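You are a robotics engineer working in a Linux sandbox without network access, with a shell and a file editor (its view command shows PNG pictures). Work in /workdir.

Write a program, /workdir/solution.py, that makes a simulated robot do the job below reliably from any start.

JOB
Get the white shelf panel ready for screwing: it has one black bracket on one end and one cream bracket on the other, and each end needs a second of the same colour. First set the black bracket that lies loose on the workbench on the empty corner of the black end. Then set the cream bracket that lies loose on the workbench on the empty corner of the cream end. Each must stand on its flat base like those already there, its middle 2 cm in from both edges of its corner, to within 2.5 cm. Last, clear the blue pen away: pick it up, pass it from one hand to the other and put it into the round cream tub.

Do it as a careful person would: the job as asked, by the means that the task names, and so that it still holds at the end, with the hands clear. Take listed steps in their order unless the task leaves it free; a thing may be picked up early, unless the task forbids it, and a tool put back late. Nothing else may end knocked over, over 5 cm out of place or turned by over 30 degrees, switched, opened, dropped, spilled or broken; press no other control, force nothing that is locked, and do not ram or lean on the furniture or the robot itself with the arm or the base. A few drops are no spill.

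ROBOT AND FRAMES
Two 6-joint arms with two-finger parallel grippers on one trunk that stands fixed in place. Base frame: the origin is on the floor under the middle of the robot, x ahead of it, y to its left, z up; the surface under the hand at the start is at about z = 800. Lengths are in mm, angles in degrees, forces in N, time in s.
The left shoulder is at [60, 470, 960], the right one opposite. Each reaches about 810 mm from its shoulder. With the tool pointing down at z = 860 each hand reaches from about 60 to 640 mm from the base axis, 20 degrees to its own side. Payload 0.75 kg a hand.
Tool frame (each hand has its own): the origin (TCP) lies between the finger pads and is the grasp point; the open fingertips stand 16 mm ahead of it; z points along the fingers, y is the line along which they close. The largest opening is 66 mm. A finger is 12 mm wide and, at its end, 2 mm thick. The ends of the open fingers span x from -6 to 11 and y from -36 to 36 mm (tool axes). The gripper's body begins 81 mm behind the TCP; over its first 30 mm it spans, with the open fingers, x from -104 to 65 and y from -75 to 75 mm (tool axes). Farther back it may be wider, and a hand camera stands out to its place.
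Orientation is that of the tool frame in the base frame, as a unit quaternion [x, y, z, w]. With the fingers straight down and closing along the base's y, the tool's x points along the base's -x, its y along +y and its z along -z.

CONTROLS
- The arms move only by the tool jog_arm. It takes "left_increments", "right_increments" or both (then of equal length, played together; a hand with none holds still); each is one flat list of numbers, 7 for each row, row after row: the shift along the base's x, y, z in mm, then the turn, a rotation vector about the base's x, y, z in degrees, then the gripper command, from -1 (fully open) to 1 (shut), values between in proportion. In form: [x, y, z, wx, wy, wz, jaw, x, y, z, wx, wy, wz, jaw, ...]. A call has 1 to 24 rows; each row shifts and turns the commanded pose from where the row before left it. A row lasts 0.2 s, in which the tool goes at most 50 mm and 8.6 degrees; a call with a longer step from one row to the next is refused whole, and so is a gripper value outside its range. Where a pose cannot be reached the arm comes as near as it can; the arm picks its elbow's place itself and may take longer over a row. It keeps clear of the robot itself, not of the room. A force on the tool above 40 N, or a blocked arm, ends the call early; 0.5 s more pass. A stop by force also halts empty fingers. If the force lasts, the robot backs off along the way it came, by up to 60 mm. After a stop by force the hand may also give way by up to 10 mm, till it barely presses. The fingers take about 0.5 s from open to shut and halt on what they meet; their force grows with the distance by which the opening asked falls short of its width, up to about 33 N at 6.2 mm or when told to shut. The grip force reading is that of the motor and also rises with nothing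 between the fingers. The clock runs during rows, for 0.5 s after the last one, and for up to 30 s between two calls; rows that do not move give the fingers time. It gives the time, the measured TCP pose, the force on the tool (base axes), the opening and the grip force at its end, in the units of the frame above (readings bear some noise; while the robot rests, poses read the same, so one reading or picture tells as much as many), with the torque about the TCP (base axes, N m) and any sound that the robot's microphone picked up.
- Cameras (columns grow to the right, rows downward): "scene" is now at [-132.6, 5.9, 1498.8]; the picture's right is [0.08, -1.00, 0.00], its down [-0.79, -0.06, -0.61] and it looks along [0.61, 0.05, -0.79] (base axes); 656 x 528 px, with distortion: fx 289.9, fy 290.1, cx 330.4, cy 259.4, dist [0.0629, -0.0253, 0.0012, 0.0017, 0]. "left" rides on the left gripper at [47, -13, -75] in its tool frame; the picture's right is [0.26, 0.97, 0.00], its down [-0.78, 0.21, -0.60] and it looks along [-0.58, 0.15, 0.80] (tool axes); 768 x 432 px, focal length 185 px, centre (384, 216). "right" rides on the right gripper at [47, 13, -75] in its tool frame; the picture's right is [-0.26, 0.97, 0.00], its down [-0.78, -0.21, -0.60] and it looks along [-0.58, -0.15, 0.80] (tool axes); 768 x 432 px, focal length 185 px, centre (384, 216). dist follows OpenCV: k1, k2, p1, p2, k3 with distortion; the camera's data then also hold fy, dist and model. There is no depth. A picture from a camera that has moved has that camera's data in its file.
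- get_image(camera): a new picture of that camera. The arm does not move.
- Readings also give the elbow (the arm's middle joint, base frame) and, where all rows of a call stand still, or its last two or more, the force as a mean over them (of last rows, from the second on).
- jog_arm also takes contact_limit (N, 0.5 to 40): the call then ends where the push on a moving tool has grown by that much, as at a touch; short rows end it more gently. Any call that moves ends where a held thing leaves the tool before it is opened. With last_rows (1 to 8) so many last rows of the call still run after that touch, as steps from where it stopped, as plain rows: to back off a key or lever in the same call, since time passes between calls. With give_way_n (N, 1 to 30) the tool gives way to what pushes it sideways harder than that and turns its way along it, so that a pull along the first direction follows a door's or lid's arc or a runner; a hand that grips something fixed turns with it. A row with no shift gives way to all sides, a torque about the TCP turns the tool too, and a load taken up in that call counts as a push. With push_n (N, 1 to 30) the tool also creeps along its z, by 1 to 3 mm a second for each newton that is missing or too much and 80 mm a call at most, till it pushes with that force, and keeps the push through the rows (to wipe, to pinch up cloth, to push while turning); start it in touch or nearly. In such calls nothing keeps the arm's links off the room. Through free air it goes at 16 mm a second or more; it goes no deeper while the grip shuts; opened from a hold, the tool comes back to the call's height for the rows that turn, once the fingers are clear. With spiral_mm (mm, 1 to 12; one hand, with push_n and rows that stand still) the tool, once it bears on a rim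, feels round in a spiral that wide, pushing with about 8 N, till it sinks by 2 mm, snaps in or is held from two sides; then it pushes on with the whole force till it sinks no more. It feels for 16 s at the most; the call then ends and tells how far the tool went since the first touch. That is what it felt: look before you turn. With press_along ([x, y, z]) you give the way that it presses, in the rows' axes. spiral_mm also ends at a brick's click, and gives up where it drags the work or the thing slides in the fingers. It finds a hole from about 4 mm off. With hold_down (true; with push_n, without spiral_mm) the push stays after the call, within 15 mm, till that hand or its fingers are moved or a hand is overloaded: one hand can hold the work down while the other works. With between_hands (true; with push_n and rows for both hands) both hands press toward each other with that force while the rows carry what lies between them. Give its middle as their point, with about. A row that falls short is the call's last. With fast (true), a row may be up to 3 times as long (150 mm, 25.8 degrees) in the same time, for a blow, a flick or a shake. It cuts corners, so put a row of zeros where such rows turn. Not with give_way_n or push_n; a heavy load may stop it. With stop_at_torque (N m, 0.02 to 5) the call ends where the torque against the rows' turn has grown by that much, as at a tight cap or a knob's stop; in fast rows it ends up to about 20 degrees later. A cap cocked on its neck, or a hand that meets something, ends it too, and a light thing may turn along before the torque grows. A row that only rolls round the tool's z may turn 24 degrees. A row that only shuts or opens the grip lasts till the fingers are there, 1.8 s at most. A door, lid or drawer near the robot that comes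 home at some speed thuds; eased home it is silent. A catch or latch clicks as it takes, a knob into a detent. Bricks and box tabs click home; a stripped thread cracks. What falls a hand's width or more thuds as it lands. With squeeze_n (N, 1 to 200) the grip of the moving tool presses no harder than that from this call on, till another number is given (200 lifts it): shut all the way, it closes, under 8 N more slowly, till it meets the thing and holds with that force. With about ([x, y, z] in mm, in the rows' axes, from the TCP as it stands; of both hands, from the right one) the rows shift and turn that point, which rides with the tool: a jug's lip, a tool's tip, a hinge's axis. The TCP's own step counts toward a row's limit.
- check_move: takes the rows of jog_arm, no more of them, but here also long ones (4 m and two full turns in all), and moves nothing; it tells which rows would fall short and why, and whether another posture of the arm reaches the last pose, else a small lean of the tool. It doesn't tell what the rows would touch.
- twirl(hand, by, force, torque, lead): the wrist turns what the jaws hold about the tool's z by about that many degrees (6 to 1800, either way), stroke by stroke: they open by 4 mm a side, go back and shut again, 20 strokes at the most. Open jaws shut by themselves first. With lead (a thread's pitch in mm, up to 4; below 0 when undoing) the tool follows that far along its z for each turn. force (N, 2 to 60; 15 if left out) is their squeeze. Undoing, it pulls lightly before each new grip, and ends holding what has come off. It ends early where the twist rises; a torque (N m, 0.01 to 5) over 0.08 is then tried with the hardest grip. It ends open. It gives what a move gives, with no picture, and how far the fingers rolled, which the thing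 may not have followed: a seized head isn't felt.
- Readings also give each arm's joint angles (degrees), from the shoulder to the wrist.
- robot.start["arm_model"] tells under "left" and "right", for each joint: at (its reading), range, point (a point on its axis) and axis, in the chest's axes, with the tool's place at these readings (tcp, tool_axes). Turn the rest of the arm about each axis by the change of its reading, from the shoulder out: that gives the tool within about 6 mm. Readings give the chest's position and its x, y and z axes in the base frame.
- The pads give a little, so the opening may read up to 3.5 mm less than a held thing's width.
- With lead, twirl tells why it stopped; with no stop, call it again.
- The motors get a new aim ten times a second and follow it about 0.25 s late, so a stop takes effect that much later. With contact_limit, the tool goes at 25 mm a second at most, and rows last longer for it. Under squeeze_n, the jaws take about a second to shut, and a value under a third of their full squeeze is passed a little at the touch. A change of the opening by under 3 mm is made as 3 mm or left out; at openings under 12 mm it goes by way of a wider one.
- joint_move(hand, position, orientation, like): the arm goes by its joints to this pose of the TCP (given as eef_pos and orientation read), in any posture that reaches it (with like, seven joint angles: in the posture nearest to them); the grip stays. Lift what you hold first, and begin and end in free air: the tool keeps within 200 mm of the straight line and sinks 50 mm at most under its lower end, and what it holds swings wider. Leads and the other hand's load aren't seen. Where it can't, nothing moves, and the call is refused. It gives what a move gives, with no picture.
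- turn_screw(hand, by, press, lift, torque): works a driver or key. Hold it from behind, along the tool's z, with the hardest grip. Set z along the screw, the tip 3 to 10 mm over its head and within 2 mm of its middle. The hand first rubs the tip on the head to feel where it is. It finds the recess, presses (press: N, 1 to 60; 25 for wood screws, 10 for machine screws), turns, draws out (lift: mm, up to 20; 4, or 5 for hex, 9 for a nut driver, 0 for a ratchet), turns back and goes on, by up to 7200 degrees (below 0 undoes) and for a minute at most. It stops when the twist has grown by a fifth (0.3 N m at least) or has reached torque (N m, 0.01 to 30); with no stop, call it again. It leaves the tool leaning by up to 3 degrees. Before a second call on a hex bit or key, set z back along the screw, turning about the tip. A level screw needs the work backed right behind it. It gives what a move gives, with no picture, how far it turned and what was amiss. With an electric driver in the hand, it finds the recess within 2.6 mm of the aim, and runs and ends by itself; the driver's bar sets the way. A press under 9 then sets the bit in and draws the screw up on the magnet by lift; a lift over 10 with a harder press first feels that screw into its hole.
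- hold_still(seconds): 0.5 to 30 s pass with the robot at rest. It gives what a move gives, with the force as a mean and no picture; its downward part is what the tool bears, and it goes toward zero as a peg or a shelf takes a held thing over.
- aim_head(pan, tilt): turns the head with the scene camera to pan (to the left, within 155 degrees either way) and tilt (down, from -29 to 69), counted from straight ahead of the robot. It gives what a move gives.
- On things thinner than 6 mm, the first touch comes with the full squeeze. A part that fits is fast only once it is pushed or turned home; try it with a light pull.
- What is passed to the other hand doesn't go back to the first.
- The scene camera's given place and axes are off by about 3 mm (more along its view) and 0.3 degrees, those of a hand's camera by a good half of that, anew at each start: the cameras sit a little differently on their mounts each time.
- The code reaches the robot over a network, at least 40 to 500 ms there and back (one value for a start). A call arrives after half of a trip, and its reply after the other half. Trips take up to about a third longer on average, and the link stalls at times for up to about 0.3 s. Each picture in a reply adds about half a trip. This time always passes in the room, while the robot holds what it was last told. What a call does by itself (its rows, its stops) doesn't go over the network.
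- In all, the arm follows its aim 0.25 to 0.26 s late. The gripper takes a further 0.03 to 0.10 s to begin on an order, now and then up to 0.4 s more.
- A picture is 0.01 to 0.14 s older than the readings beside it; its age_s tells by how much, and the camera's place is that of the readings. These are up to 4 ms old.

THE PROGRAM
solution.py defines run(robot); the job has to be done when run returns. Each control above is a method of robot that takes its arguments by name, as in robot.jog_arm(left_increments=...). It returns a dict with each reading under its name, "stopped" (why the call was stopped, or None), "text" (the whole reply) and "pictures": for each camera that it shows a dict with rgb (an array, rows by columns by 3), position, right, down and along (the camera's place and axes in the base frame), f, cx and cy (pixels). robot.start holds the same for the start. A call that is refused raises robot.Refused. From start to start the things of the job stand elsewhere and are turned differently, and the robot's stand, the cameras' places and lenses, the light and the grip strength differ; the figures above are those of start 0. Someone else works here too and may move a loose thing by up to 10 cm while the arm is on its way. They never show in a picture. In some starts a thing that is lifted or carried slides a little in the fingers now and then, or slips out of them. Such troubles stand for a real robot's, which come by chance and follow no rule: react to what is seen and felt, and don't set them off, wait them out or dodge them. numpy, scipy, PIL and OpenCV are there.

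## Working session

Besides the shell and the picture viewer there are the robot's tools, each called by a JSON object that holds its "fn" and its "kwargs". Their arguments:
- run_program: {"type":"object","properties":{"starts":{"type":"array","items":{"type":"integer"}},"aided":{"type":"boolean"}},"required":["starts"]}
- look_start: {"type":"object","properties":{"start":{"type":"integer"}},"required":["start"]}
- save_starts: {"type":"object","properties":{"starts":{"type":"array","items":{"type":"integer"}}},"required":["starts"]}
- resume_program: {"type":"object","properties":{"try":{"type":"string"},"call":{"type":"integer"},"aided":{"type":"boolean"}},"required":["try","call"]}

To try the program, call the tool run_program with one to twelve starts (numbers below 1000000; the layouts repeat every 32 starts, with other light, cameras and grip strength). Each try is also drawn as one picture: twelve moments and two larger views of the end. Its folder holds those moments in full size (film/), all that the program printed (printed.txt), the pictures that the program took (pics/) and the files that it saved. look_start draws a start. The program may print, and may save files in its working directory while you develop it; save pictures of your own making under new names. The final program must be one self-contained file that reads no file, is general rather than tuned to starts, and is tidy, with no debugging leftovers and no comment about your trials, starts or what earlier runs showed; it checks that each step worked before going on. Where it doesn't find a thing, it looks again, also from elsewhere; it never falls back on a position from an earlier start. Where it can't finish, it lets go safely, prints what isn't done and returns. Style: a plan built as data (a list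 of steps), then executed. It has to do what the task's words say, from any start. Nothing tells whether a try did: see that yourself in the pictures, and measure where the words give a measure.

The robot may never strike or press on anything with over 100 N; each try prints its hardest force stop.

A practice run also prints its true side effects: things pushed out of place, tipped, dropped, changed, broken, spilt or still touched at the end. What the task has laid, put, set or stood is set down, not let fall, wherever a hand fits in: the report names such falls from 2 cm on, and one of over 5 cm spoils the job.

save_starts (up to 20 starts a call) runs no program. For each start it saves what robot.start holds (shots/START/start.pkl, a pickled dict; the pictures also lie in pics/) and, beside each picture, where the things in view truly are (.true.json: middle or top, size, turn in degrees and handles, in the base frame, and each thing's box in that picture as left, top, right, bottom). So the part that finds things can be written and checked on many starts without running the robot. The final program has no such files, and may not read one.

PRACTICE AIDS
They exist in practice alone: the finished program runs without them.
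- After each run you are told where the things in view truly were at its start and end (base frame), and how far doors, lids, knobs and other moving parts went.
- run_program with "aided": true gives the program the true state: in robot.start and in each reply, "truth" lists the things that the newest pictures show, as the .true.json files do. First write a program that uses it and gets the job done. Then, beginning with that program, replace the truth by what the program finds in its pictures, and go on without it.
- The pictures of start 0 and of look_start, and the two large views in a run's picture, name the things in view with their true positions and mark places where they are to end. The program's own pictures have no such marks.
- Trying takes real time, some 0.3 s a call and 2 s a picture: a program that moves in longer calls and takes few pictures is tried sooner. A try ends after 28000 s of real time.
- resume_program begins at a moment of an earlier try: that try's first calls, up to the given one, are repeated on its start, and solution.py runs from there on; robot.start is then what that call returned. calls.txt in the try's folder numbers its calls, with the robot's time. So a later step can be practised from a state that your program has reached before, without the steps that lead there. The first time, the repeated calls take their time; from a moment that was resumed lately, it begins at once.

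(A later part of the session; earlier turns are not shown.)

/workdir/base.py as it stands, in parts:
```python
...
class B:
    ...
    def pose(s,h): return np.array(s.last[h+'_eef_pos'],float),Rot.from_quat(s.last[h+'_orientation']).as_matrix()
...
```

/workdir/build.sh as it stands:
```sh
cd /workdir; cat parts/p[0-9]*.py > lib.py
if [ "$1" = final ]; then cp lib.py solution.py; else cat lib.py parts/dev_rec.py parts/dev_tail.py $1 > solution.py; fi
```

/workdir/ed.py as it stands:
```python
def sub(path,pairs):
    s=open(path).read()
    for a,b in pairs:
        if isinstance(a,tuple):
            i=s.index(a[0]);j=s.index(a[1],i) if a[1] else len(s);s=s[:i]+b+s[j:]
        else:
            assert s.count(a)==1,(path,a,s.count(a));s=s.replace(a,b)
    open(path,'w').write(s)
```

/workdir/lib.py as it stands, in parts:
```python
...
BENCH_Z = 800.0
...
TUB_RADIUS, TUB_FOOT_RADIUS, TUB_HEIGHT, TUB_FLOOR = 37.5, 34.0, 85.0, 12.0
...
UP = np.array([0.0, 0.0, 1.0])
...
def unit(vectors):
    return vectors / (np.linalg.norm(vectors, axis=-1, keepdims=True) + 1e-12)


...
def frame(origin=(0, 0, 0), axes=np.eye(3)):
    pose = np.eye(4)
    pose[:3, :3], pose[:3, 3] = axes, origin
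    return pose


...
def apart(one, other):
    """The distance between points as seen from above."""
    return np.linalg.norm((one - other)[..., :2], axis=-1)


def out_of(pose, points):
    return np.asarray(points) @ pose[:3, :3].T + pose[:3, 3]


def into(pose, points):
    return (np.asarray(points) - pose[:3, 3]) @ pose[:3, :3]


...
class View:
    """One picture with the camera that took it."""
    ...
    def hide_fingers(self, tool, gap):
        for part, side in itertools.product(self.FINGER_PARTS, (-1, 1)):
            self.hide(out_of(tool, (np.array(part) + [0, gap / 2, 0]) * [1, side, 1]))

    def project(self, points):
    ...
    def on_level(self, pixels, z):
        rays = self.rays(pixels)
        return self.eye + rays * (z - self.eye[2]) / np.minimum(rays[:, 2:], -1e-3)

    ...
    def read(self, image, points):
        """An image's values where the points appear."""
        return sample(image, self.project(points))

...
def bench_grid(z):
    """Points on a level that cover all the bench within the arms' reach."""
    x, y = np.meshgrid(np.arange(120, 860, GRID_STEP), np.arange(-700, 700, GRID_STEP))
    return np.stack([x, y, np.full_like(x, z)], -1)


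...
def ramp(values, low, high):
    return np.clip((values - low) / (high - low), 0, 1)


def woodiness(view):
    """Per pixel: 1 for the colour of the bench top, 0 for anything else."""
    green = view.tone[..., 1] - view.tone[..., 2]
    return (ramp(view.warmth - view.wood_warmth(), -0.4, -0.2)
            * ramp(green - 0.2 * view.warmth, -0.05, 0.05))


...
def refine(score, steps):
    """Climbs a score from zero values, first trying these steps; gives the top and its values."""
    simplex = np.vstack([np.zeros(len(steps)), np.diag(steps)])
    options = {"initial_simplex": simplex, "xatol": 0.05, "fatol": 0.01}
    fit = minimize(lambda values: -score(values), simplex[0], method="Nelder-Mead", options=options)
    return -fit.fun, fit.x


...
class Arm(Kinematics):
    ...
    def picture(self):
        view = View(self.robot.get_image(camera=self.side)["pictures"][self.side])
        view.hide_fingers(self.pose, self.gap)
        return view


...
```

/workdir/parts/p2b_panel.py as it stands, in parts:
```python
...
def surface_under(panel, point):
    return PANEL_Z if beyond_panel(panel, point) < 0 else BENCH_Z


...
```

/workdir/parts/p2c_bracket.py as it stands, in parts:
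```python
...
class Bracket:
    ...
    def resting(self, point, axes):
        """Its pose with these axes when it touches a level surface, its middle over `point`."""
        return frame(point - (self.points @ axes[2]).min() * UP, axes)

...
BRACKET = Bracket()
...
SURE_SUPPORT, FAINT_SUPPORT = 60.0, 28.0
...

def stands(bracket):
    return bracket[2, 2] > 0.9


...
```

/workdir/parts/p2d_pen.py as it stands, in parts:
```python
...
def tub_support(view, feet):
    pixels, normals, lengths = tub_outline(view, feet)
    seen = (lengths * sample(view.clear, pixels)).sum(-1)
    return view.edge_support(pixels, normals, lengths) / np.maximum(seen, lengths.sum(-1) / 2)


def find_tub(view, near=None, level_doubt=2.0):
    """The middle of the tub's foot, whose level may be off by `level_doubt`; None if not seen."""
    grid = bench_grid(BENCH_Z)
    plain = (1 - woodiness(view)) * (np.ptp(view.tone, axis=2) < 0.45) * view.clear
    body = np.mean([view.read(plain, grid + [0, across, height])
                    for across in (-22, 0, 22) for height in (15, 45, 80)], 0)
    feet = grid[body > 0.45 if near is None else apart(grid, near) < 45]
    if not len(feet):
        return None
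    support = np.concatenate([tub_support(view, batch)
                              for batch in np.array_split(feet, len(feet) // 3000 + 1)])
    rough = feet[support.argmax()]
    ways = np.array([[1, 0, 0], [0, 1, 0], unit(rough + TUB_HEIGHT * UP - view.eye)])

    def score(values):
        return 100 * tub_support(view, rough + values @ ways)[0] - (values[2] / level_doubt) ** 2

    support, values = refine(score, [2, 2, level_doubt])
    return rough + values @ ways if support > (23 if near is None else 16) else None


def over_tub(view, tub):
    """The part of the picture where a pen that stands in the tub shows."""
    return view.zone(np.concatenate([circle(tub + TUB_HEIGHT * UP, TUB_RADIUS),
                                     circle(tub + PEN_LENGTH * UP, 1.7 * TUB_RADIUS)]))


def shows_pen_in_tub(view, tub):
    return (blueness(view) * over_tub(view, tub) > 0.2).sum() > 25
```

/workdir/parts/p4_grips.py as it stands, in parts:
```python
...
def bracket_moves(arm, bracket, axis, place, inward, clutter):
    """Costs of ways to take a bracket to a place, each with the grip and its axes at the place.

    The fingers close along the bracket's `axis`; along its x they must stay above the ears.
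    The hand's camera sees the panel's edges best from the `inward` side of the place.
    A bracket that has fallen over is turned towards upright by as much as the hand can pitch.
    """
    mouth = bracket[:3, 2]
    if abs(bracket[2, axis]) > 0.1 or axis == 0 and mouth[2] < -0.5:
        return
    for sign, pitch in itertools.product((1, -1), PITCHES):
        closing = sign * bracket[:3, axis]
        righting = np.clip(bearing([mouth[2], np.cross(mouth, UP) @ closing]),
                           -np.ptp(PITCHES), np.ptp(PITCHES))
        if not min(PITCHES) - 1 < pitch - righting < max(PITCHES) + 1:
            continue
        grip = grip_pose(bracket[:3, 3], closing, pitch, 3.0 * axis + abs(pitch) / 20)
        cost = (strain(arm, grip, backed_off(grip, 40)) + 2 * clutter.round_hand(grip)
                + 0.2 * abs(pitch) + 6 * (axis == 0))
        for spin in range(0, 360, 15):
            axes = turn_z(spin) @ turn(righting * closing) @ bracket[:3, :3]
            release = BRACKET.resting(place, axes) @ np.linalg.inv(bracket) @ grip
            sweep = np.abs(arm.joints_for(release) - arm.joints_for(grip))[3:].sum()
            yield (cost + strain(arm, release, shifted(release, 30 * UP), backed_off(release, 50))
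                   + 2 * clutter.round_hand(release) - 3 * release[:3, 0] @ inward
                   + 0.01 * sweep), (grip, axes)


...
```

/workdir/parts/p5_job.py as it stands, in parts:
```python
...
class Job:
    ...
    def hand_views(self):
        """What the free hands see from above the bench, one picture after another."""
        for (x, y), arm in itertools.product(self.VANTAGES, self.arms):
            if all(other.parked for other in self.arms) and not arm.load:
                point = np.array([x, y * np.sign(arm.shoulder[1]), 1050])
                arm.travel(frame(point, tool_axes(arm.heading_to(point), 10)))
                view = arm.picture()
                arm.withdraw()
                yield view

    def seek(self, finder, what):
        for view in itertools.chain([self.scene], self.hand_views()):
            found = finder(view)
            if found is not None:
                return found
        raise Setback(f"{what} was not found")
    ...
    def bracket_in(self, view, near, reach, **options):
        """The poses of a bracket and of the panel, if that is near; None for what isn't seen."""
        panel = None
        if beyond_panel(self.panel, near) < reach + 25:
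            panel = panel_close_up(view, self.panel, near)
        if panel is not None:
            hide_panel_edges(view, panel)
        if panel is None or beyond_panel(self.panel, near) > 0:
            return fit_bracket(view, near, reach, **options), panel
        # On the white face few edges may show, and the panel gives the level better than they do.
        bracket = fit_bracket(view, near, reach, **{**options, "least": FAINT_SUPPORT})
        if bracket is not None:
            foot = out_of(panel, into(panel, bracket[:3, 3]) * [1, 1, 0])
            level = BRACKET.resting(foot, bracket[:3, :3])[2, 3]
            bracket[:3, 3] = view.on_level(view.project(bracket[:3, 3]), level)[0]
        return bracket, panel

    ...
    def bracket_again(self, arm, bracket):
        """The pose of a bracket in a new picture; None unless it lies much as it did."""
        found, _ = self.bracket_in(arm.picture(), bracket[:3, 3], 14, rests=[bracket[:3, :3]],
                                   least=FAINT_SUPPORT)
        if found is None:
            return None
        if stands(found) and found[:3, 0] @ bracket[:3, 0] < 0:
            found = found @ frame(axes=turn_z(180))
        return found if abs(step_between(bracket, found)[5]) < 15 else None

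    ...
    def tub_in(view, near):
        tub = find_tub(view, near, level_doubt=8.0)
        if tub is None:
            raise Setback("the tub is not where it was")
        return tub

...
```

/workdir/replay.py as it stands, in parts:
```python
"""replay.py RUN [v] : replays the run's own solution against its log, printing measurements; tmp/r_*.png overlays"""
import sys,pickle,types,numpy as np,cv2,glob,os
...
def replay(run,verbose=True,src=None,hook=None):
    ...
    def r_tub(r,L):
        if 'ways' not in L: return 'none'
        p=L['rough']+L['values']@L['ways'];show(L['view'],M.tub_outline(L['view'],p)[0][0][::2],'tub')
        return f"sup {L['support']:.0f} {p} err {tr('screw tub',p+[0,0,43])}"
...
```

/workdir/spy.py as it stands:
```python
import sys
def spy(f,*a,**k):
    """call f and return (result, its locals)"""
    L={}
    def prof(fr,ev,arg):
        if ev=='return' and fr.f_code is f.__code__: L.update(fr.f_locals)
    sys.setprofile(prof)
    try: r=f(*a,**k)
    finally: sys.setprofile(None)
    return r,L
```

```bash
cd /workdir && python - <<'EOF'
from ed import sub
sub('parts/p2d_pen.py',[(('def find_tub(','def over_tub'),'''def find_tub(view, near=None, level_doubt=2.0):
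    """The middle of the tub's foot, whose level may be off by `level_doubt`; None if not seen."""
    grid = bench_grid(BENCH_Z)
    plain = (1 - woodiness(view)) * (np.ptp(view.tone, axis=2) < 0.45) * view.clear
    body = np.mean([view.read(plain, grid + [0, across, height])
                    for across in (-22, 0, 22) for height in (15, 45, 80)], 0)
    feet = grid[body > 0.45 if near is None else apart(grid, near) < 45]
    if not len(feet):
        return None

    def fit(rise):
        support = np.concatenate([tub_support(view, batch + rise * UP)
                                  for batch in np.array_split(feet, len(feet) // 3000 + 1)])
        rough = feet[support.argmax()] + rise * UP
        ways = np.array([[1, 0, 0], [0, 1, 0], unit(rough + TUB_HEIGHT * UP - view.eye)])

        def score(values):
            foot = rough + values @ ways
            return 100 * tub_support(view, foot)[0] - ((foot[2] - BENCH_Z) / level_doubt) ** 2

        support, values = refine(score, [2, 2, min(level_doubt, 4)])
        return support, rough + values @ ways

    levels = int(level_doubt / 2.5)
    support, foot = max((fit(4 * level) for level in range(-levels, levels + 1)),
                        key=lambda found: found[0])
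    return foot if support > (23 if near is None else 16) else None


''')])
sub('replay.py',[('''        if 'ways' not in L: return 'none'
        p=L['rough']+L['values']@L['ways'];''','''        if 'support' not in L: return 'none'
        p=L['foot'] if 'foot' in L else L['rough']+L['values']@L['ways'];''')])
EOF
sh build.sh; cat > tubeval.py <<'EOF'
import sys,pickle,glob,re,time,numpy as np,lib as M
from scipy.spatial.transform import Rotation as R
np.set_printoptions(precision=0,suppress=True,linewidth=220)
rows=[]
for d in sorted(sum([glob.glob('runs/'+a) for a in sys.argv[1:]],[])):
    try: T=[l for l in open(d+'/rep.txt') if 'find_tub sup' in l]
    except: continue
    log=pickle.load(open(d+'/log.pkl','rb'));near=None
    for l in T:
        i=int(l.split()[0]);s=float(l.split()[3]);p=np.array(re.search(r'\[(.*?)\]',l)[1].split(),float)
        cam=log[i][1]['camera']
        if near is None: near=p
        if cam=='scene': continue
        r=log[i][2];v=M.View(r['pictures'][cam]);q=[x[2] for x in log[:i] if x[0]=='jog_arm'][-1]
        v.hide_fingers(M.frame(q[cam+'_eef_pos'],R.from_quat(q[cam+'_orientation']).as_matrix()),q[cam+'_finger_gap'])
        t=time.time();f=M.find_tub(v,near,10.);t=time.time()-t
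        ns=100*M.tub_support(v,f)[0] if f is not None else 0
        rows.append((s,ns))
        if f is None or np.linalg.norm(f-p)>6 or ns<22: print(d[5:],i,s,round(ns),p-near,None if f is None else f-near,f'{t:.1f}s')
print(len(rows),np.percentile(rows,[0,5,25,50],axis=0).T)
EOF
OMP_NUM_THREADS=1 python tubeval.py '01[67]_*' '02[0-3]_*'
```

```text
016_start71 158 29.0 33 [-5.  1. -7.] [ -2.  -3. -11.] 0.4s
016_start76 139 26.0 31 [  4. -18.  -1.] [-4. -9. 10.] 0.4s
016_start76 141 19.0 21 [-18.  -2.  -2.] [-16.  -2.  -4.] 0.4s
017_start110 161 26.0 28 [-7.  6. -2.] [-3.  6. -7.] 0.4s
017_start111 137 26.0 28 [ -1. -15.  -0.] [-7. -7.  7.] 0.4s
017_start111 139 21.0 22 [-7. -6. -1.] [-10.   0.   4.] 0.4sTraceback (most recent call last):
  File "/workdir/tubeval.py", line 11, in <module>
    cam=log[i][1]['camera']
        ~~~~~~~~~^^^^^^^^^^
KeyError: 'camera'
```

```bash
cd /workdir && sed -i "s/cam=log\[i\]\[1\]\['camera'\]/cam=log[i][1].get('camera','scene')/" tubeval.py && OMP_NUM_THREADS=1 python tubeval.py '017_*' '02[0-3]_*'
```

```text
017_start110 161 26.0 28 [-7.  6. -2.] [-3.  6. -7.] 0.4s
017_start111 137 26.0 28 [ -1. -15.  -0.] [-7. -7.  7.] 0.4s
017_start111 139 21.0 22 [-7. -6. -1.] [-10.   0.   4.] 0.4s
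017_start74 160 22.0 25 [-5. -1.  1.] [-11.   1.   5.] 0.4s
017_start80 137 27.0 32 [-12. -13.   3.] [-16.  -7.  11.] 0.4s
020_start77 144 21.0 31 [ -2. -16.   1.] [ -8. -12.   8.] 0.5s
020_start78 226 21.0 22 [ -1. -13.  -5.] [-4. -8.  1.] 0.4s
020_start98 139 26.0 27 [0. 1. 3.] [-5.  3.  8.] 0.4s
020_start98 159 32.0 34 [1. 1. 2.] [-6.  3.  9.] 0.4s
021_start105 137 21.0 21 [ 8. -2.  2.] [ 6. -1.  5.] 0.4s
021_start35 152 17.0 18 [-10.  -4.  -1.] [-13.  -2.   2.] 0.4s
022_start100 148 15.0 32 [  3. -26.  -1.] [ -8. -20.   8.] 0.4s
022_start100 166 30.0 33 [  4. -16.   3.] [ -1. -12.  11.] 0.4s
022_start35 153 26.0 27 [-12.  -1.  -1.] [-8. -8. -7.] 0.4s
022_start46 145 31.0 33 [-14.   4.  -4.] [-10.   4.  -9.] 0.4s
023_start103 165 25.0 29 [ 4. -9.  4.] [-1. -7.  9.] 0.4s
023_start103 167 13.0 33 [ 17. -29.   2.] [ -7. -23.  14.] 0.4s
023_start103 175 28.0 30 [ 4. -9.  5.] [-1. -7. 10.] 0.4s
023_start103 177 21.0 33 [  9. -27.  -2.] [ -6. -23.  13.] 0.4s
023_start106 147 22.0 23 [16. -3.  2.] [11. -1.  8.] 0.4s
023_start106 149 22.0 24 [10. -4.  4.] [ 5. -2.  7.] 0.4s
023_start106 165 31.0 33 [18. -5.  1.] [13. -2.  6.] 0.4s
023_start108 162 24.0 30 [  4. -19.   1.] [ -3. -10.  12.] 0.4s
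023_start108 164 13.0 26 [20.  2.  2.] [14. 14. 15.] 0.4s
023_start112 162 28.0 32 [ -3. -19.   5.] [ -8. -16.  13.] 0.4s
138 [[13. 21. 26. 31.]
 [18. 23. 28. 33.]]
```

```bash
cd /workdir && cat > tiph2.py <<'EOF'
import sys,pickle,glob,re,numpy as np
from scipy.spatial.transform import Rotation as R
def tip(r,h):
    A=R.from_quat(r[h+'_orientation']).as_matrix();p=np.array(r[h+'_eef_pos'])
    return min((p+A@[x,0,16])[2] for x in(-2,10)),np.degrees(np.arccos(-A[2,2]))
for side,z in(('left',810),('right',800)):
  out=[]
  for d in sorted(sum([glob.glob('runs/'+a) for a in sys.argv[1:]],[])):
    log=pickle.load(open(d+'/log.pkl','rb'))
    for i,(n,k,r) in enumerate(log):
        if n=='jog_arm' and 'squeeze_n' in k and side+'_increments' in k and r[side+'_finger_gap']>12:
            q=[x[2] for x in log[:i] if x[0]=='jog_arm']
            h,t=tip(q[-1],side)
            out.append((round(h-z),round(q[-1][side+'_contact_force'][2]-q[-2][side+'_contact_force'][2]),round(t)))
  print(side,' '.join(f'{a}/{b}/{c}' for a,b,c in sorted(out)))
EOF
python tiph2.py '01[67]_*' '02[0-3]_*'
```

```text
left -11/3/20 -9/-11/20 -8/-1/0 -8/3/20 -7/-1/0 -7/3/20 -6/-3/0 -6/0/0 -4/1/20 -4/2/20 -3/-4/0 -3/-4/10 -3/-1/0 -3/0/0 -3/1/20 -1/-4/0 -1/0/35 1/-4/0 1/0/0 2/-1/20 3/-3/10 3/-1/20 3/0/20 3/2/20
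right -8/0/20 -7/-3/20 -7/-2/20 -7/-1/20 -7/-1/20 0/1/0 1/-3/0 1/-1/0 1/0/0 1/2/0 1/4/0 1/5/0 1/8/0 1/8/0 2/0/0 3/-2/0 3/0/0 3/0/0 3/0/0 3/0/20 4/-1/0 4/-1/0 4/-1/20 4/1/0 4/1/0 4/7/0 5/-1/0 5/-1/0 5/-1/0 5/0/0 5/0/0 5/1/0 5/3/20 6/-1/0 6/0/0 6/1/0 6/1/0 8/0/0 8/0/20 10/1/20 14/-12/0
```

```bash
cd /workdir && python - <<'EOF'
import sys,pickle,glob,re,numpy as np
from scipy.spatial.transform import Rotation as R
def tip(r,h):
    A=R.from_quat(r[h+'_orientation']).as_matrix();p=np.array(r[h+'_eef_pos'])
    return min((p+A@[x,0,16])[2] for x in(-2,10)),np.degrees(np.arccos(-A[2,2])),np.degrees(np.arctan2(A[1,2],A[0,2]))
for side in('right','left'):
  for d in sorted(glob.glob('runs/02[0-3]_*')):
    log=pickle.load(open(d+'/log.pkl','rb'))
    for i,(n,k,r) in enumerate(log):
        if n=='jog_arm' and 'squeeze_n' in k and side+'_increments' in k and r[side+'_finger_gap']>12:
            q=[x[2] for x in log[:i] if x[0]=='jog_arm']
            h,t,b=tip(q[-1],side)
            if t>5: print(side[0],d[5:],i,round(h-800),round(t),round(b),np.round(r[side+'_eef_pos']).astype(int),[round(x[side+'_contact_force'][2]) for x in q[-3:]+[r]])
EOF
```

```text
r 020_start99 69 -7 20 93 [450 -11 811] [4, 3, 2, 2]
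r 021_start109 20 4 20 -33 [ 370 -380  822] [-1, 6, 5, 3]
r 021_start35 69 -7 20 92 [452 -11 811] [2, 3, 0, 4]
r 021_start78 38 8 20 -103 [ 439 -375  825] [-2, 5, 5, 4]
r 021_start99 69 -8 20 89 [452 -12 811] [3, 2, 2, 2]
r 022_start35 69 -7 20 91 [452 -11 812] [1, 2, 1, 3]
r 022_start99 85 -7 20 93 [451 -10 812] [1, 3, 2, 5]
r 023_start102 85 10 20 89 [451  -9 829] [-4, 1, 2, 2]
r 023_start108 38 3 20 -54 [ 440 -454  820] [-1, 6, 6, 5]
r 023_start108 81 5 20 88 [457 -18 824] [-2, 0, 3, 3]
l 020_start100 64 6 20 -91 [456  43 822] [-4, 1, 3, 2]
l 020_start114 62 9 35 -91 [508  51 822] [4, 3, 4, 3]
l 020_start74 67 12 20 -93 [456  43 828] [-1, 4, 3, 0]
l 020_start77 63 7 10 -93 [456  41 823] [-4, 6, 2, 4]
l 020_start80 77 13 20 -89 [454  37 829] [-1, 4, 3, 5]
l 021_start101 77 7 20 -92 [453  42 823] [-6, 3, 4, 3]
l 021_start105 64 13 20 -89 [455  43 829] [-2, 2, 3, 3]
l 021_start109 64 -1 20 -94 [449  49 813] [-2, 2, 5, 4]
l 022_start100 68 1 20 -91 [453  46 817] [2, 4, -7, -1]
l 023_start100 110 6 20 -91 [455  42 822] [-2, 2, 3, 5]
l 023_start103 84 3 20 -93 [454  46 817] [-6, 2, 5, 4]
l 023_start106 66 2 20 -94 [450  49 816] [3, 2, 5, 3]
l 023_start111 65 13 10 -86 [456  36 829] [-6, 6, 2, 3]
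l 023_start112 65 13 20 -89 [457  34 829] [-6, 2, 4, 4]
```

```bash
cd /workdir && python - <<'EOF'
from ed import sub
sub('parts/p5_job.py',[('level_doubt=8.0','level_doubt=10.0'),
('''        if bracket is not None:
            foot = out_of(panel, into(panel, bracket[:3, 3]) * [1, 1, 0])
            level = BRACKET.resting(foot, bracket[:3, :3])[2, 3]
            bracket[:3, 3] = view.on_level(view.project(bracket[:3, 3]), level)[0]
''','''        if bracket is not None:
            foot = out_of(panel, into(panel, bracket[:3, 3]) * [1, 1, 0])
            bracket = grounded(view, bracket, foot[2])
'''),
('''        found, _ = self.bracket_in(arm.picture(), bracket[:3, 3], 14, rests=[bracket[:3, :3]],
                                   least=FAINT_SUPPORT)
        if found is None:
            return None
''','''        view = arm.picture()
        found, _ = self.bracket_in(view, bracket[:3, 3], 14, rests=[bracket[:3, :3]],
                                   least=FAINT_SUPPORT)
        if found is None:
            return None
        # With the fingers straight down, the readings tell the level better than the camera does.
        found = grounded(view, found, surface_under(self.panel, found[:3, 3]), most=6,
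                         share=0.8 * ramp(np.linalg.norm(arm.pose[:2, 2]), 0.35, 0))
''')])
sub('parts/p4_grips.py',[('3.0 * axis + abs(pitch) / 20','3.0 * axis - 1 + abs(pitch) / 20')])
sub('parts/p2c_bracket.py',[('def stands(bracket):','''def grounded(view, bracket, surface, share=1.0, most=np.inf):
    """A bracket's pose, moved along the line of sight by a share of the way on to a surface."""
    sink = bracket[2, 3] - BRACKET.resting(surface * UP, bracket[:3, :3])[2, 3]
    level = bracket[2, 3] - np.clip(share * sink, -most, most)
    return frame(view.on_level(view.project(bracket[:3, 3]), level)[0], bracket[:3, :3])


def stands(bracket):''')])
EOF
sed -n '/def resting/,/^$/p' parts/p2c_bracket.py; grep -n -A4 "^def surface_under\|^def beyond_panel" parts/p2b_panel.py; sh build.sh && python lint.py
```

```text
    def resting(self, point, axes):
        """Its pose with these axes when it touches a level surface, its middle over `point`."""
        return frame(point - (self.points @ axes[2]).min() * UP, axes)

108:def beyond_panel(panel, points):
109-    """How far points lie outside the panel's outline; below 0 is inside."""
110-    return (np.abs(into(panel, points)[..., :2]) - [PANEL_LENGTH / 2, PANEL_WIDTH / 2]).max(-1)
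111-
112-
113:def surface_under(panel, point):
114-    return PANEL_Z if beyond_panel(panel, point) < 0 else BENCH_Z
115-
116-
117-class Clutter:
unused def run
[] 1571
```

{"fn": "run_program", "kwargs": {"starts": [100,96,72,115,103,108,129,130], "aided": true}}

```text
start 100: the program ran to its end; ended at 301 s after 189 calls; force stops 0; side effects: none; picture: runs/024_start100/film.png
truly, at the start (base frame, mm): shelf bracket middle [314.0, -348.0, 809.0], turned 131.0 degrees; shelf panel face top [382.0, -93.0, 810.0], turned -45.0 degrees; shelf bracket middle [453.0, 40.0, 809.0], turned -90.0 degrees; ballpoint pen middle [324.0, -227.0, 804.0], turned 95.0 degrees; screw tub middle [590.0, 10.0, 843.0], turned -90.0 degrees; shelf bracket middle [242.0, -9.0, 819.0], turned -90.0 degrees; shelf panel middle [382.0, -93.0, 805.0], turned -45.0 degrees; shelf bracket middle [529.0, -179.0, 819.0], turned -135.0 degrees; long drawer board middle [626.0, -554.0, 885.0], turned -6.0 degrees; crumpled paper wipe middle [435.0, 307.0, 812.0], its own corners [[419.0, 355.0, 808.0], [402.0, 250.0, 805.0], [475.0, 261.0, 813.0], [450.0, 368.0, 815.0]], 67% lying open; long drawer board middle [626.0, -552.0, 875.0], turned -6.0 degrees; wrist loop middle [669.0, -216.0, 803.0]; long drawer board middle [628.0, -553.0, 865.0], turned -6.0 degrees; long drawer board middle [627.0, -549.0, 855.0], turned -6.0 degrees; long drawer board middle [630.0, -551.0, 845.0], turned -6.0 degrees; tape measure middle [671.0, -144.0, 818.0], turned 50.0 degrees
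truly, at the end (base frame, mm): shelf bracket middle [459.0, -234.0, 819.0], turned 103.0 degrees; shelf panel face top [382.0, -93.0, 810.0], turned -45.0 degrees; shelf bracket middle [306.0, 52.0, 819.0], turned -91.0 degrees; ballpoint pen middle [575.0, 13.0, 862.0], turned -1.0 degrees; screw tub middle [591.0, 10.0, 843.0], turned -90.0 degrees; screw box middle [365.0, 479.0, 828.0], turned -66.0 degrees; notched plastic strip middle [414.0, 586.0, 801.0], turned -64.0 degrees; plastic sliver middle [479.0, 451.0, 803.0], turned -61.0 degrees; pincers handle middle [448.0, 356.0, 804.0], turned to -0.0 degrees (shut 0.0, open 30.0); crumpled paper wipe middle [435.0, 307.0, 812.0], its own corners [[419.0, 355.0, 808.0], [402.0, 250.0, 805.0], [475.0, 261.0, 813.0], [450.0, 368.0, 815.0]], 67% lying open; steel pincers middle [443.0, 342.0, 805.0], turned -155.0 degrees; long drawer board middle [626.0, -554.0, 885.0], turned -6.0 degrees; long drawer board middle [626.0, -552.0, 875.0], turned -6.0 degrees; marking gauge strip middle [556.0, 346.0, 804.0], turned -102.0 degrees; long drawer board middle [628.0, -553.0, 865.0], turned -6.0 degrees; long drawer board middle [627.0, -549.0, 855.0], turned -6.0 degrees
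truly, parts that move: pincers handle turns from 0 (shut) to 30 (open) degrees: -0 at the start, -0 to -0 on the way, -0 at the end; spray button slides from 0 (shut) to 4 (open) mm: -0 at the start, -0 to -0 on the way, -0 at the end; tape hook slides from 0 (shut) to 400 (open) mm: -0 at the start, -0 to -0 on the way, -0 at the end; tape lock slides from 0 (shut) to 7 (open) mm: 0 at the start, 0 to 0 on the way, 0 at the end
Setback: the black bracket is not where it was

start 96: the program ran to its end; ended at 374 s after 203 calls; force stops 0; side effects: none; picture: runs/024_start96/film.png
truly, at the start (base frame, mm): shelf bracket middle [331.0, -171.0, 809.0], turned 134.0 degrees; shelf panel face top [382.0, 107.0, 810.0], turned -45.0 degrees; shelf bracket middle [453.0, 240.0, 809.0], turned -90.0 degrees; ballpoint pen middle [324.0, -27.0, 804.0], turned 95.0 degrees; screw tub middle [625.0, 298.0, 843.0], turned -90.0 degrees; crumpled paper wipe middle [435.0, 507.0, 812.0], its own corners [[419.0, 555.0, 808.0], [402.0, 450.0, 805.0], [475.0, 461.0, 813.0], [450.0, 568.0, 815.0]], 67% lying open; shelf panel middle [382.0, 107.0, 805.0], turned -45.0 degrees; drill shaving middle [256.0, 300.0, 803.0], turned 126.0 degrees; steel pincers middle [443.0, 542.0, 805.0], turned -155.0 degrees; pincers handle middle [448.0, 556.0, 804.0], turned to 0.0 degrees (shut 0.0, open 30.0); shelf bracket middle [242.0, 191.0, 819.0], turned -90.0 degrees; spray button middle [705.0, 240.0, 915.0], slid to -0.0 (shut 0.0, open 4.0); marking gauge strip middle [556.0, 546.0, 804.0], turned -102.0 degrees; shelf bracket middle [529.0, 21.0, 819.0], turned -135.0 degrees; sprayer collar middle [705.0, 240.0, 898.0], turned 110.0 degrees; small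 spray bottle middle [705.0, 240.0, 851.0], turned 110.0 degrees
truly, at the end (base frame, mm): shelf bracket middle [451.0, -31.0, 819.0], turned -167.0 degrees; shelf panel face top [382.0, 108.0, 810.0], turned -45.0 degrees; shelf bracket middle [311.0, 248.0, 819.0], turned -92.0 degrees; ballpoint pen middle [640.0, 289.0, 863.0], turned -12.0 degrees; screw tub middle [625.0, 298.0, 843.0], turned -90.0 degrees; crumpled paper wipe middle [435.0, 507.0, 812.0], its own corners [[419.0, 555.0, 808.0], [402.0, 450.0, 805.0], [475.0, 461.0, 813.0], [450.0, 568.0, 815.0]], 67% lying open; pincers handle middle [448.0, 556.0, 804.0], turned to 0.0 degrees (shut 0.0, open 30.0); steel pincers middle [443.0, 542.0, 805.0], turned -155.0 degrees; screw box middle [365.0, 679.0, 828.0], turned -66.0 degrees; plastic sliver middle [479.0, 651.0, 803.0], turned -61.0 degrees; shelf bracket middle [242.0, 191.0, 819.0], turned -90.0 degrees; marking gauge strip middle [556.0, 546.0, 804.0], turned -102.0 degrees; long drawer board middle [626.0, -354.0, 885.0], turned -6.0 degrees; drawer frame middle [617.0, -605.0, 870.0], turned -93.0 degrees; long drawer board middle [626.0, -352.0, 875.0], turned -6.0 degrees; long drawer board middle [628.0, -353.0, 865.0], turned -6.0 degrees
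truly, parts that move: pincers handle turns from 0 (shut) to 30 (open) degrees: 0 at the start, 0 to 0 on the way, 0 at the end; spray button slides from 0 (shut) to 4 (open) mm: -0 at the start, -0 to -0 on the way, -0 at the end; tape hook slides from 0 (shut) to 400 (open) mm: -0 at the start, -0 to -0 on the way, -0 at the end; tape lock slides from 0 (shut) to 7 (open) mm: 0 at the start, 0 to 0 on the way, 0 at the end
Setback: the left arm stopped in row 5 (left hand): the held thing left the tool; the commanded pose is now the measured one

start 72: the program ran to its end; ended at 269 s after 168 calls; force stops 0; side effects: none; picture: runs/024_start72/film.png
truly, at the start (base frame, mm): shelf bracket middle [429.0, -313.0, 809.0], turned 4.0 degrees; shelf panel face top [382.0, -43.0, 810.0], turned -45.0 degrees; shelf bracket middle [453.0, 90.0, 809.0], turned -90.0 degrees; ballpoint pen middle [324.0, -177.0, 804.0], turned 95.0 degrees; screw tub middle [641.0, 185.0, 843.0], turned 67.0 degrees; shelf bracket middle [242.0, 41.0, 819.0], turned -90.0 degrees; drill shaving middle [255.0, 150.0, 803.0], turned 126.0 degrees; shelf panel middle [382.0, -43.0, 805.0], turned -45.0 degrees; shelf bracket middle [529.0, -129.0, 819.0], turned -135.0 degrees; crumpled paper wipe middle [435.0, 357.0, 812.0], its own corners [[419.0, 405.0, 808.0], [402.0, 300.0, 805.0], [475.0, 311.0, 813.0], [450.0, 418.0, 815.0]], 67% lying open; steel pincers middle [443.0, 392.0, 805.0], turned -155.0 degrees; pincers handle middle [448.0, 406.0, 804.0], turned to -0.0 degrees (shut 0.0, open 30.0); tape measure middle [671.0, -94.0, 818.0], turned 50.0 degrees; wrist loop middle [669.0, -166.0, 803.0]
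truly, at the end (base frame, mm): shelf bracket middle [458.0, -189.0, 819.0], turned -71.0 degrees; shelf panel face top [382.0, -43.0, 810.0], turned -45.0 degrees; shelf bracket middle [308.0, 102.0, 819.0], turned -92.0 degrees; ballpoint pen middle [630.0, 197.0, 863.0], turned -46.0 degrees; screw tub middle [641.0, 185.0, 843.0], turned 67.0 degrees; screw box middle [365.0, 529.0, 828.0], turned -66.0 degrees; crumpled paper wipe middle [435.0, 357.0, 812.0], its own corners [[419.0, 405.0, 808.0], [402.0, 300.0, 805.0], [475.0, 311.0, 813.0], [450.0, 418.0, 815.0]], 67% lying open; pincers handle middle [448.0, 406.0, 804.0], turned to -0.0 degrees (shut 0.0, open 30.0); steel pincers middle [443.0, 392.0, 805.0], turned -155.0 degrees; plastic sliver middle [479.0, 501.0, 803.0], turned -61.0 degrees; notched plastic strip middle [414.0, 636.0, 801.0], turned -64.0 degrees; long drawer board middle [626.0, -504.0, 885.0], turned -6.0 degrees; long drawer board middle [626.0, -502.0, 875.0], turned -6.0 degrees; marking gauge strip middle [556.0, 396.0, 804.0], turned -102.0 degrees; long drawer board middle [628.0, -503.0, 865.0], turned -6.0 degrees; long drawer board middle [627.0, -499.0, 855.0], turned -6.0 degrees
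truly, parts that move: pincers handle turns from 0 (shut) to 30 (open) degrees: -0 at the start, -0 to -0 on the way, -0 at the end; spray button slides from 0 (shut) to 4 (open) mm: -0 at the start, -0 to -0 on the way, -0 at the end; tape hook slides from 0 (shut) to 400 (open) mm: -0 at the start, -0 to -0 on the way, -0 at the end; tape lock slides from 0 (shut) to 7 (open) mm: 0 at the start, 0 to 0 on the way, 0 at the end

start 115: the program ran to its end; ended at 300 s after 187 calls; force stops 0; side effects: none; picture: runs/024_start115/film.png
truly, at the start (base frame, mm): shelf bracket middle [373.0, -374.0, 809.0], turned -4.0 degrees; shelf panel face top [382.0, -143.0, 810.0], turned -45.0 degrees; shelf bracket middle [453.0, -10.0, 809.0], turned -90.0 degrees; ballpoint pen middle [324.0, -277.0, 804.0], turned 95.0 degrees; screw tub middle [606.0, -19.0, 843.0], turned -1.0 degrees; shelf bracket middle [242.0, -59.0, 819.0], turned -90.0 degrees; shelf panel middle [382.0, -143.0, 805.0], turned -45.0 degrees; shelf bracket middle [529.0, -229.0, 819.0], turned -135.0 degrees; long drawer board middle [626.0, -603.0, 885.0], turned -6.0 degrees; long drawer board middle [626.0, -601.0, 875.0], turned -6.0 degrees; long drawer board middle [628.0, -603.0, 865.0], turned -6.0 degrees; crumpled paper wipe middle [435.0, 258.0, 812.0], its own corners [[419.0, 305.0, 808.0], [402.0, 200.0, 805.0], [475.0, 211.0, 813.0], [450.0, 318.0, 815.0]], 67% lying open; long drawer board middle [627.0, -599.0, 855.0], turned -6.0 degrees; long drawer board middle [630.0, -601.0, 845.0], turned -6.0 degrees; long drawer board middle [630.0, -596.0, 835.0], turned -6.0 degrees; long drawer board middle [619.0, -590.0, 815.0], turned -7.0 degrees
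truly, at the end (base frame, mm): shelf bracket middle [456.0, -290.0, 819.0], turned -82.0 degrees; shelf panel face top [382.0, -143.0, 810.0], turned -45.0 degrees; shelf bracket middle [312.0, 0.0, 819.0], turned -90.0 degrees; ballpoint pen middle [586.0, -11.0, 867.0], turned -76.0 degrees; screw tub middle [606.0, -19.0, 843.0], turned -1.0 degrees; screw box middle [364.0, 430.0, 828.0], turned -66.0 degrees; notched plastic strip middle [414.0, 536.0, 801.0], turned -64.0 degrees; plastic sliver middle [479.0, 401.0, 803.0], turned -61.0 degrees; pincers handle middle [448.0, 306.0, 804.0], turned to 0.0 degrees (shut 0.0, open 30.0); steel pincers middle [443.0, 292.0, 805.0], turned -155.0 degrees; crumpled paper wipe middle [435.0, 258.0, 812.0], its own corners [[419.0, 305.0, 808.0], [402.0, 200.0, 805.0], [475.0, 211.0, 813.0], [450.0, 318.0, 815.0]], 67% lying open; long drawer board middle [626.0, -603.0, 885.0], turned -6.0 degrees; long drawer board middle [626.0, -601.0, 875.0], turned -6.0 degrees; long drawer board middle [628.0, -603.0, 865.0], turned -6.0 degrees; marking gauge strip middle [556.0, 296.0, 804.0], turned -102.0 degrees; long drawer board middle [627.0, -599.0, 855.0], turned -6.0 degrees
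truly, parts that move: pincers handle turns from 0 (shut) to 30 (open) degrees: 0 at the start, 0 to 0 on the way, 0 at the end; spray button slides from 0 (shut) to 4 (open) mm: -0 at the start, -0 to -0 on the way, -0 at the end; tape hook slides from 0 (shut) to 400 (open) mm: -0 at the start, -0 to -0 on the way, -0 at the end; tape lock slides from 0 (shut) to 7 (open) mm: 0 at the start, 0 to 0 on the way, 0 at the end
Setback: the pen is not in sight

start 103: the program ran to its end; ended at 266 s after 170 calls; force stops 0; side effects: none; picture: runs/024_start103/film.png
truly, at the start (base frame, mm): shelf bracket middle [432.0, -314.0, 809.0], turned -105.0 degrees; shelf panel face top [382.0, -93.0, 810.0], turned -45.0 degrees; shelf bracket middle [453.0, 40.0, 809.0], turned -90.0 degrees; ballpoint pen middle [324.0, -227.0, 804.0], turned 95.0 degrees; screw tub middle [614.0, 82.0, 843.0], turned -168.0 degrees; shelf bracket middle [242.0, -9.0, 819.0], turned -90.0 degrees; shelf panel middle [382.0, -93.0, 805.0], turned -45.0 degrees; shelf bracket middle [529.0, -179.0, 819.0], turned -135.0 degrees; crumpled paper wipe middle [435.0, 307.0, 812.0], its own corners [[419.0, 355.0, 808.0], [402.0, 250.0, 805.0], [475.0, 261.0, 813.0], [450.0, 368.0, 815.0]], 67% lying open; steel pincers middle [443.0, 342.0, 805.0], turned -155.0 degrees; pincers handle middle [448.0, 356.0, 804.0], turned to 0.0 degrees (shut 0.0, open 30.0); wrist loop middle [669.0, -216.0, 803.0]; tape measure middle [671.0, -144.0, 818.0], turned 50.0 degrees
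truly, at the end (base frame, mm): shelf bracket middle [459.0, -236.0, 819.0], turned -90.0 degrees; shelf panel face top [382.0, -93.0, 810.0], turned -45.0 degrees; shelf bracket middle [306.0, 50.0, 819.0], turned -90.0 degrees; ballpoint pen middle [612.0, 99.0, 863.0], turned -48.0 degrees; screw tub middle [614.0, 82.0, 843.0], turned -168.0 degrees; screw box middle [365.0, 479.0, 828.0], turned -66.0 degrees; notched plastic strip middle [414.0, 586.0, 801.0], turned -64.0 degrees; plastic sliver middle [479.0, 451.0, 803.0], turned -61.0 degrees; pincers handle middle [448.0, 356.0, 804.0], turned to 0.0 degrees (shut 0.0, open 30.0); crumpled paper wipe middle [435.0, 307.0, 812.0], its own corners [[419.0, 355.0, 808.0], [402.0, 250.0, 805.0], [475.0, 261.0, 813.0], [450.0, 368.0, 815.0]], 67% lying open; steel pincers middle [443.0, 342.0, 805.0], turned -155.0 degrees; long drawer board middle [626.0, -554.0, 885.0], turned -6.0 degrees; long drawer board middle [626.0, -552.0, 875.0], turned -6.0 degrees; marking gauge strip middle [556.0, 346.0, 804.0], turned -102.0 degrees; long drawer board middle [628.0, -553.0, 865.0], turned -6.0 degrees; long drawer board middle [627.0, -549.0, 855.0], turned -6.0 degrees
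truly, parts that move: pincers handle turns from 0 (shut) to 30 (open) degrees: 0 at the start, 0 to 0 on the way, 0 at the end; tape hook slides from 0 (shut) to 400 (open) mm: -0 at the start, -0 to -0 on the way, -0 at the end; spray button slides from 0 (shut) to 4 (open) mm: -0 at the start, -0 to -0 on the way, -0 at the end; tape lock slides from 0 (shut) to 7 (open) mm: 0 at the start, 0 to 0 on the way, 0 at the end

start 108: the program ran to its end; ended at 311 s after 168 calls; force stops 0; side effects: none; picture: runs/024_start108/film.png
truly, at the start (base frame, mm): shelf bracket middle [371.0, -425.0, 809.0], turned 131.0 degrees; shelf panel face top [382.0, -143.0, 810.0], turned -45.0 degrees; shelf bracket middle [453.0, -10.0, 809.0], turned -90.0 degrees; ballpoint pen middle [324.0, -277.0, 804.0], turned 95.0 degrees; screw tub middle [615.0, 71.0, 843.0], turned -74.0 degrees; shelf bracket middle [242.0, -59.0, 819.0], turned -90.0 degrees; shelf panel middle [382.0, -143.0, 805.0], turned -45.0 degrees; shelf bracket middle [529.0, -229.0, 819.0], turned -135.0 degrees; crumpled paper wipe middle [435.0, 258.0, 812.0], its own corners [[419.0, 305.0, 808.0], [402.0, 200.0, 805.0], [475.0, 211.0, 813.0], [450.0, 318.0, 815.0]], 67% lying open; steel pincers middle [443.0, 292.0, 805.0], turned -155.0 degrees; pincers handle middle [448.0, 306.0, 804.0], turned to -0.0 degrees (shut 0.0, open 30.0); tape measure middle [671.0, -194.0, 818.0], turned 50.0 degrees; wrist loop middle [669.0, -266.0, 803.0]; spray button middle [705.0, -9.0, 915.0], slid to -0.0 (shut 0.0, open 4.0); sprayer collar middle [705.0, -9.0, 898.0], turned 110.0 degrees
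truly, at the end (base frame, mm): shelf bracket middle [452.0, -288.0, 819.0], turned 101.0 degrees; shelf panel face top [383.0, -143.0, 810.0], turned -45.0 degrees; shelf bracket middle [309.0, -1.0, 819.0], turned -74.0 degrees; ballpoint pen middle [597.0, 70.0, 863.0], turned 12.0 degrees; screw tub middle [615.0, 71.0, 843.0], turned -74.0 degrees; screw box middle [364.0, 430.0, 828.0], turned -66.0 degrees; notched plastic strip middle [414.0, 536.0, 801.0], turned -64.0 degrees; plastic sliver middle [479.0, 401.0, 803.0], turned -61.0 degrees; pincers handle middle [448.0, 306.0, 804.0], turned to -0.0 degrees (shut 0.0, open 30.0); steel pincers middle [443.0, 292.0, 805.0], turned -155.0 degrees; crumpled paper wipe middle [435.0, 258.0, 812.0], its own corners [[419.0, 305.0, 808.0], [402.0, 200.0, 805.0], [475.0, 211.0, 813.0], [450.0, 318.0, 815.0]], 67% lying open; long drawer board middle [626.0, -603.0, 885.0], turned -6.0 degrees; long drawer board middle [626.0, -601.0, 875.0], turned -6.0 degrees; long drawer board middle [628.0, -603.0, 865.0], turned -6.0 degrees; marking gauge strip middle [556.0, 296.0, 804.0], turned -102.0 degrees; long drawer board middle [627.0, -599.0, 855.0], turned -6.0 degrees
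truly, parts that move: pincers handle turns from 0 (shut) to 30 (open) degrees: -0 at the start, -0 to -0 on the way, -0 at the end; spray button slides from 0 (shut) to 4 (open) mm: -0 at the start, -0 to -0 on the way, -0 at the end; tape hook slides from 0 (shut) to 400 (open) mm: -0 at the start, -0 to -0 on the way, -0 at the end; tape lock slides from 0 (shut) to 7 (open) mm: 0 at the start, 0 to 0 on the way, 0 at the end

start 129: the program ran to its end; ended at 260 s after 173 calls; force stops 0; side effects: none; picture: runs/024_start129/film.png
truly, at the start (base frame, mm): shelf bracket middle [322.0, -207.0, 809.0], turned -84.0 degrees; shelf panel face top [382.0, 7.0, 810.0], turned -45.0 degrees; shelf bracket middle [453.0, 140.0, 809.0], turned -90.0 degrees; ballpoint pen middle [324.0, -127.0, 804.0], turned 95.0 degrees; screw tub middle [639.0, 234.0, 843.0], turned 132.0 degrees; shelf bracket middle [242.0, 91.0, 819.0], turned -90.0 degrees; shelf panel middle [382.0, 7.0, 805.0], turned -45.0 degrees; shelf bracket middle [529.0, -79.0, 819.0], turned -135.0 degrees; crumpled paper wipe middle [435.0, 407.0, 812.0], its own corners [[419.0, 455.0, 808.0], [402.0, 350.0, 805.0], [475.0, 361.0, 813.0], [450.0, 468.0, 815.0]], 67% lying open; steel pincers middle [443.0, 442.0, 805.0], turned -155.0 degrees; pincers handle middle [448.0, 456.0, 804.0], turned to -0.0 degrees (shut 0.0, open 30.0); spray button middle [705.0, 140.0, 915.0], slid to -0.0 (shut 0.0, open 4.0); sprayer collar middle [705.0, 140.0, 898.0], turned 110.0 degrees
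truly, at the end (base frame, mm): shelf bracket middle [457.0, -141.0, 819.0], turned -82.0 degrees; shelf panel face top [383.0, 7.0, 810.0], turned -45.0 degrees; shelf bracket middle [306.0, 151.0, 819.0], turned -91.0 degrees; ballpoint pen middle [621.0, 233.0, 864.0], turned 19.0 degrees; screw tub middle [641.0, 233.0, 843.0], turned 132.0 degrees; screw box middle [365.0, 579.0, 828.0], turned -66.0 degrees; crumpled paper wipe middle [435.0, 407.0, 812.0], its own corners [[419.0, 455.0, 808.0], [402.0, 350.0, 805.0], [475.0, 361.0, 813.0], [450.0, 468.0, 815.0]], 67% lying open; pincers handle middle [448.0, 456.0, 804.0], turned to -0.0 degrees (shut 0.0, open 30.0); steel pincers middle [443.0, 442.0, 805.0], turned -155.0 degrees; plastic sliver middle [479.0, 551.0, 803.0], turned -61.0 degrees; notched plastic strip middle [414.0, 686.0, 801.0], turned -64.0 degrees; long drawer board middle [626.0, -454.0, 885.0], turned -6.0 degrees; marking gauge strip middle [556.0, 446.0, 804.0], turned -102.0 degrees; long drawer board middle [626.0, -452.0, 875.0], turned -6.0 degrees; long drawer board middle [628.0, -453.0, 865.0], turned -6.0 degrees; long drawer board middle [627.0, -449.0, 855.0], turned -6.0 degrees
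truly, parts that move: pincers handle turns from 0 (shut) to 30 (open) degrees: -0 at the start, -0 to -0 on the way, -0 at the end; spray button slides from 0 (shut) to 4 (open) mm: -0 at the start, -0 to -0 on the way, -0 at the end; tape lock slides from 0 (shut) to 7 (open) mm: 0 at the start, 0 to 0 on the way, 0 at the end; tape hook slides from 0 (shut) to 400 (open) mm: -0 at the start, -0 to -0 on the way, -0 at the end

start 130: the program ran to its end; ended at 305 s after 186 calls; force stops 0; side effects: none; picture: runs/024_start130/film.png
truly, at the start (base frame, mm): shelf bracket middle [296.0, -324.0, 809.0], turned 94.0 degrees; shelf panel face top [382.0, -43.0, 810.0], turned -45.0 degrees; shelf bracket middle [453.0, 90.0, 809.0], turned -90.0 degrees; ballpoint pen middle [324.0, -177.0, 804.0], turned 95.0 degrees; screw tub middle [610.0, 45.0, 843.0], turned -88.0 degrees; shelf bracket middle [242.0, 41.0, 819.0], turned -90.0 degrees; shelf panel middle [382.0, -43.0, 805.0], turned -45.0 degrees; shelf bracket middle [529.0, -129.0, 819.0], turned -135.0 degrees; crumpled paper wipe middle [435.0, 357.0, 812.0], its own corners [[419.0, 405.0, 808.0], [402.0, 300.0, 805.0], [475.0, 311.0, 813.0], [450.0, 418.0, 815.0]], 67% lying open
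truly, at the end (base frame, mm): shelf bracket middle [457.0, -188.0, 819.0], turned 97.0 degrees; shelf panel face top [382.0, -43.0, 810.0], turned -45.0 degrees; shelf bracket middle [305.0, 102.0, 819.0], turned -91.0 degrees; ballpoint pen middle [608.0, 61.0, 862.0], turned -57.0 degrees; screw tub middle [610.0, 45.0, 843.0], turned -88.0 degrees; screw box middle [365.0, 529.0, 828.0], turned -66.0 degrees; crumpled paper wipe middle [435.0, 357.0, 812.0], its own corners [[419.0, 405.0, 808.0], [402.0, 300.0, 805.0], [475.0, 311.0, 813.0], [450.0, 418.0, 815.0]], 67% lying open; pincers handle middle [448.0, 406.0, 804.0], turned to 0.0 degrees (shut 0.0, open 30.0); steel pincers middle [443.0, 392.0, 805.0], turned -155.0 degrees; plastic sliver middle [479.0, 501.0, 803.0], turned -61.0 degrees; notched plastic strip middle [414.0, 636.0, 801.0], turned -64.0 degrees; long drawer board middle [626.0, -504.0, 885.0], turned -6.0 degrees; long drawer board middle [626.0, -502.0, 875.0], turned -6.0 degrees; marking gauge strip middle [556.0, 396.0, 804.0], turned -102.0 degrees; long drawer board middle [628.0, -503.0, 865.0], turned -6.0 degrees; long drawer board middle [627.0, -499.0, 855.0], turned -6.0 degrees
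truly, parts that move: pincers handle turns from 0 (shut) to 30 (open) degrees: 0 at the start, 0 to 0 on the way, 0 at the end; spray button slides from 0 (shut) to 4 (open) mm: -0 at the start, -0 to -0 on the way, -0 at the end; tape hook slides from 0 (shut) to 400 (open) mm: -0 at the start, -0 to -0 on the way, -0 at the end; tape lock slides from 0 (shut) to 7 (open) mm: 0 at the start, 0 to 0 on the way, 0 at the end; battery release button slides from 0 (shut) to 4 (open) mm: -0 at the start, -0 to -0 on the way, -0 at the end
Setback: the black bracket is not where it was
```

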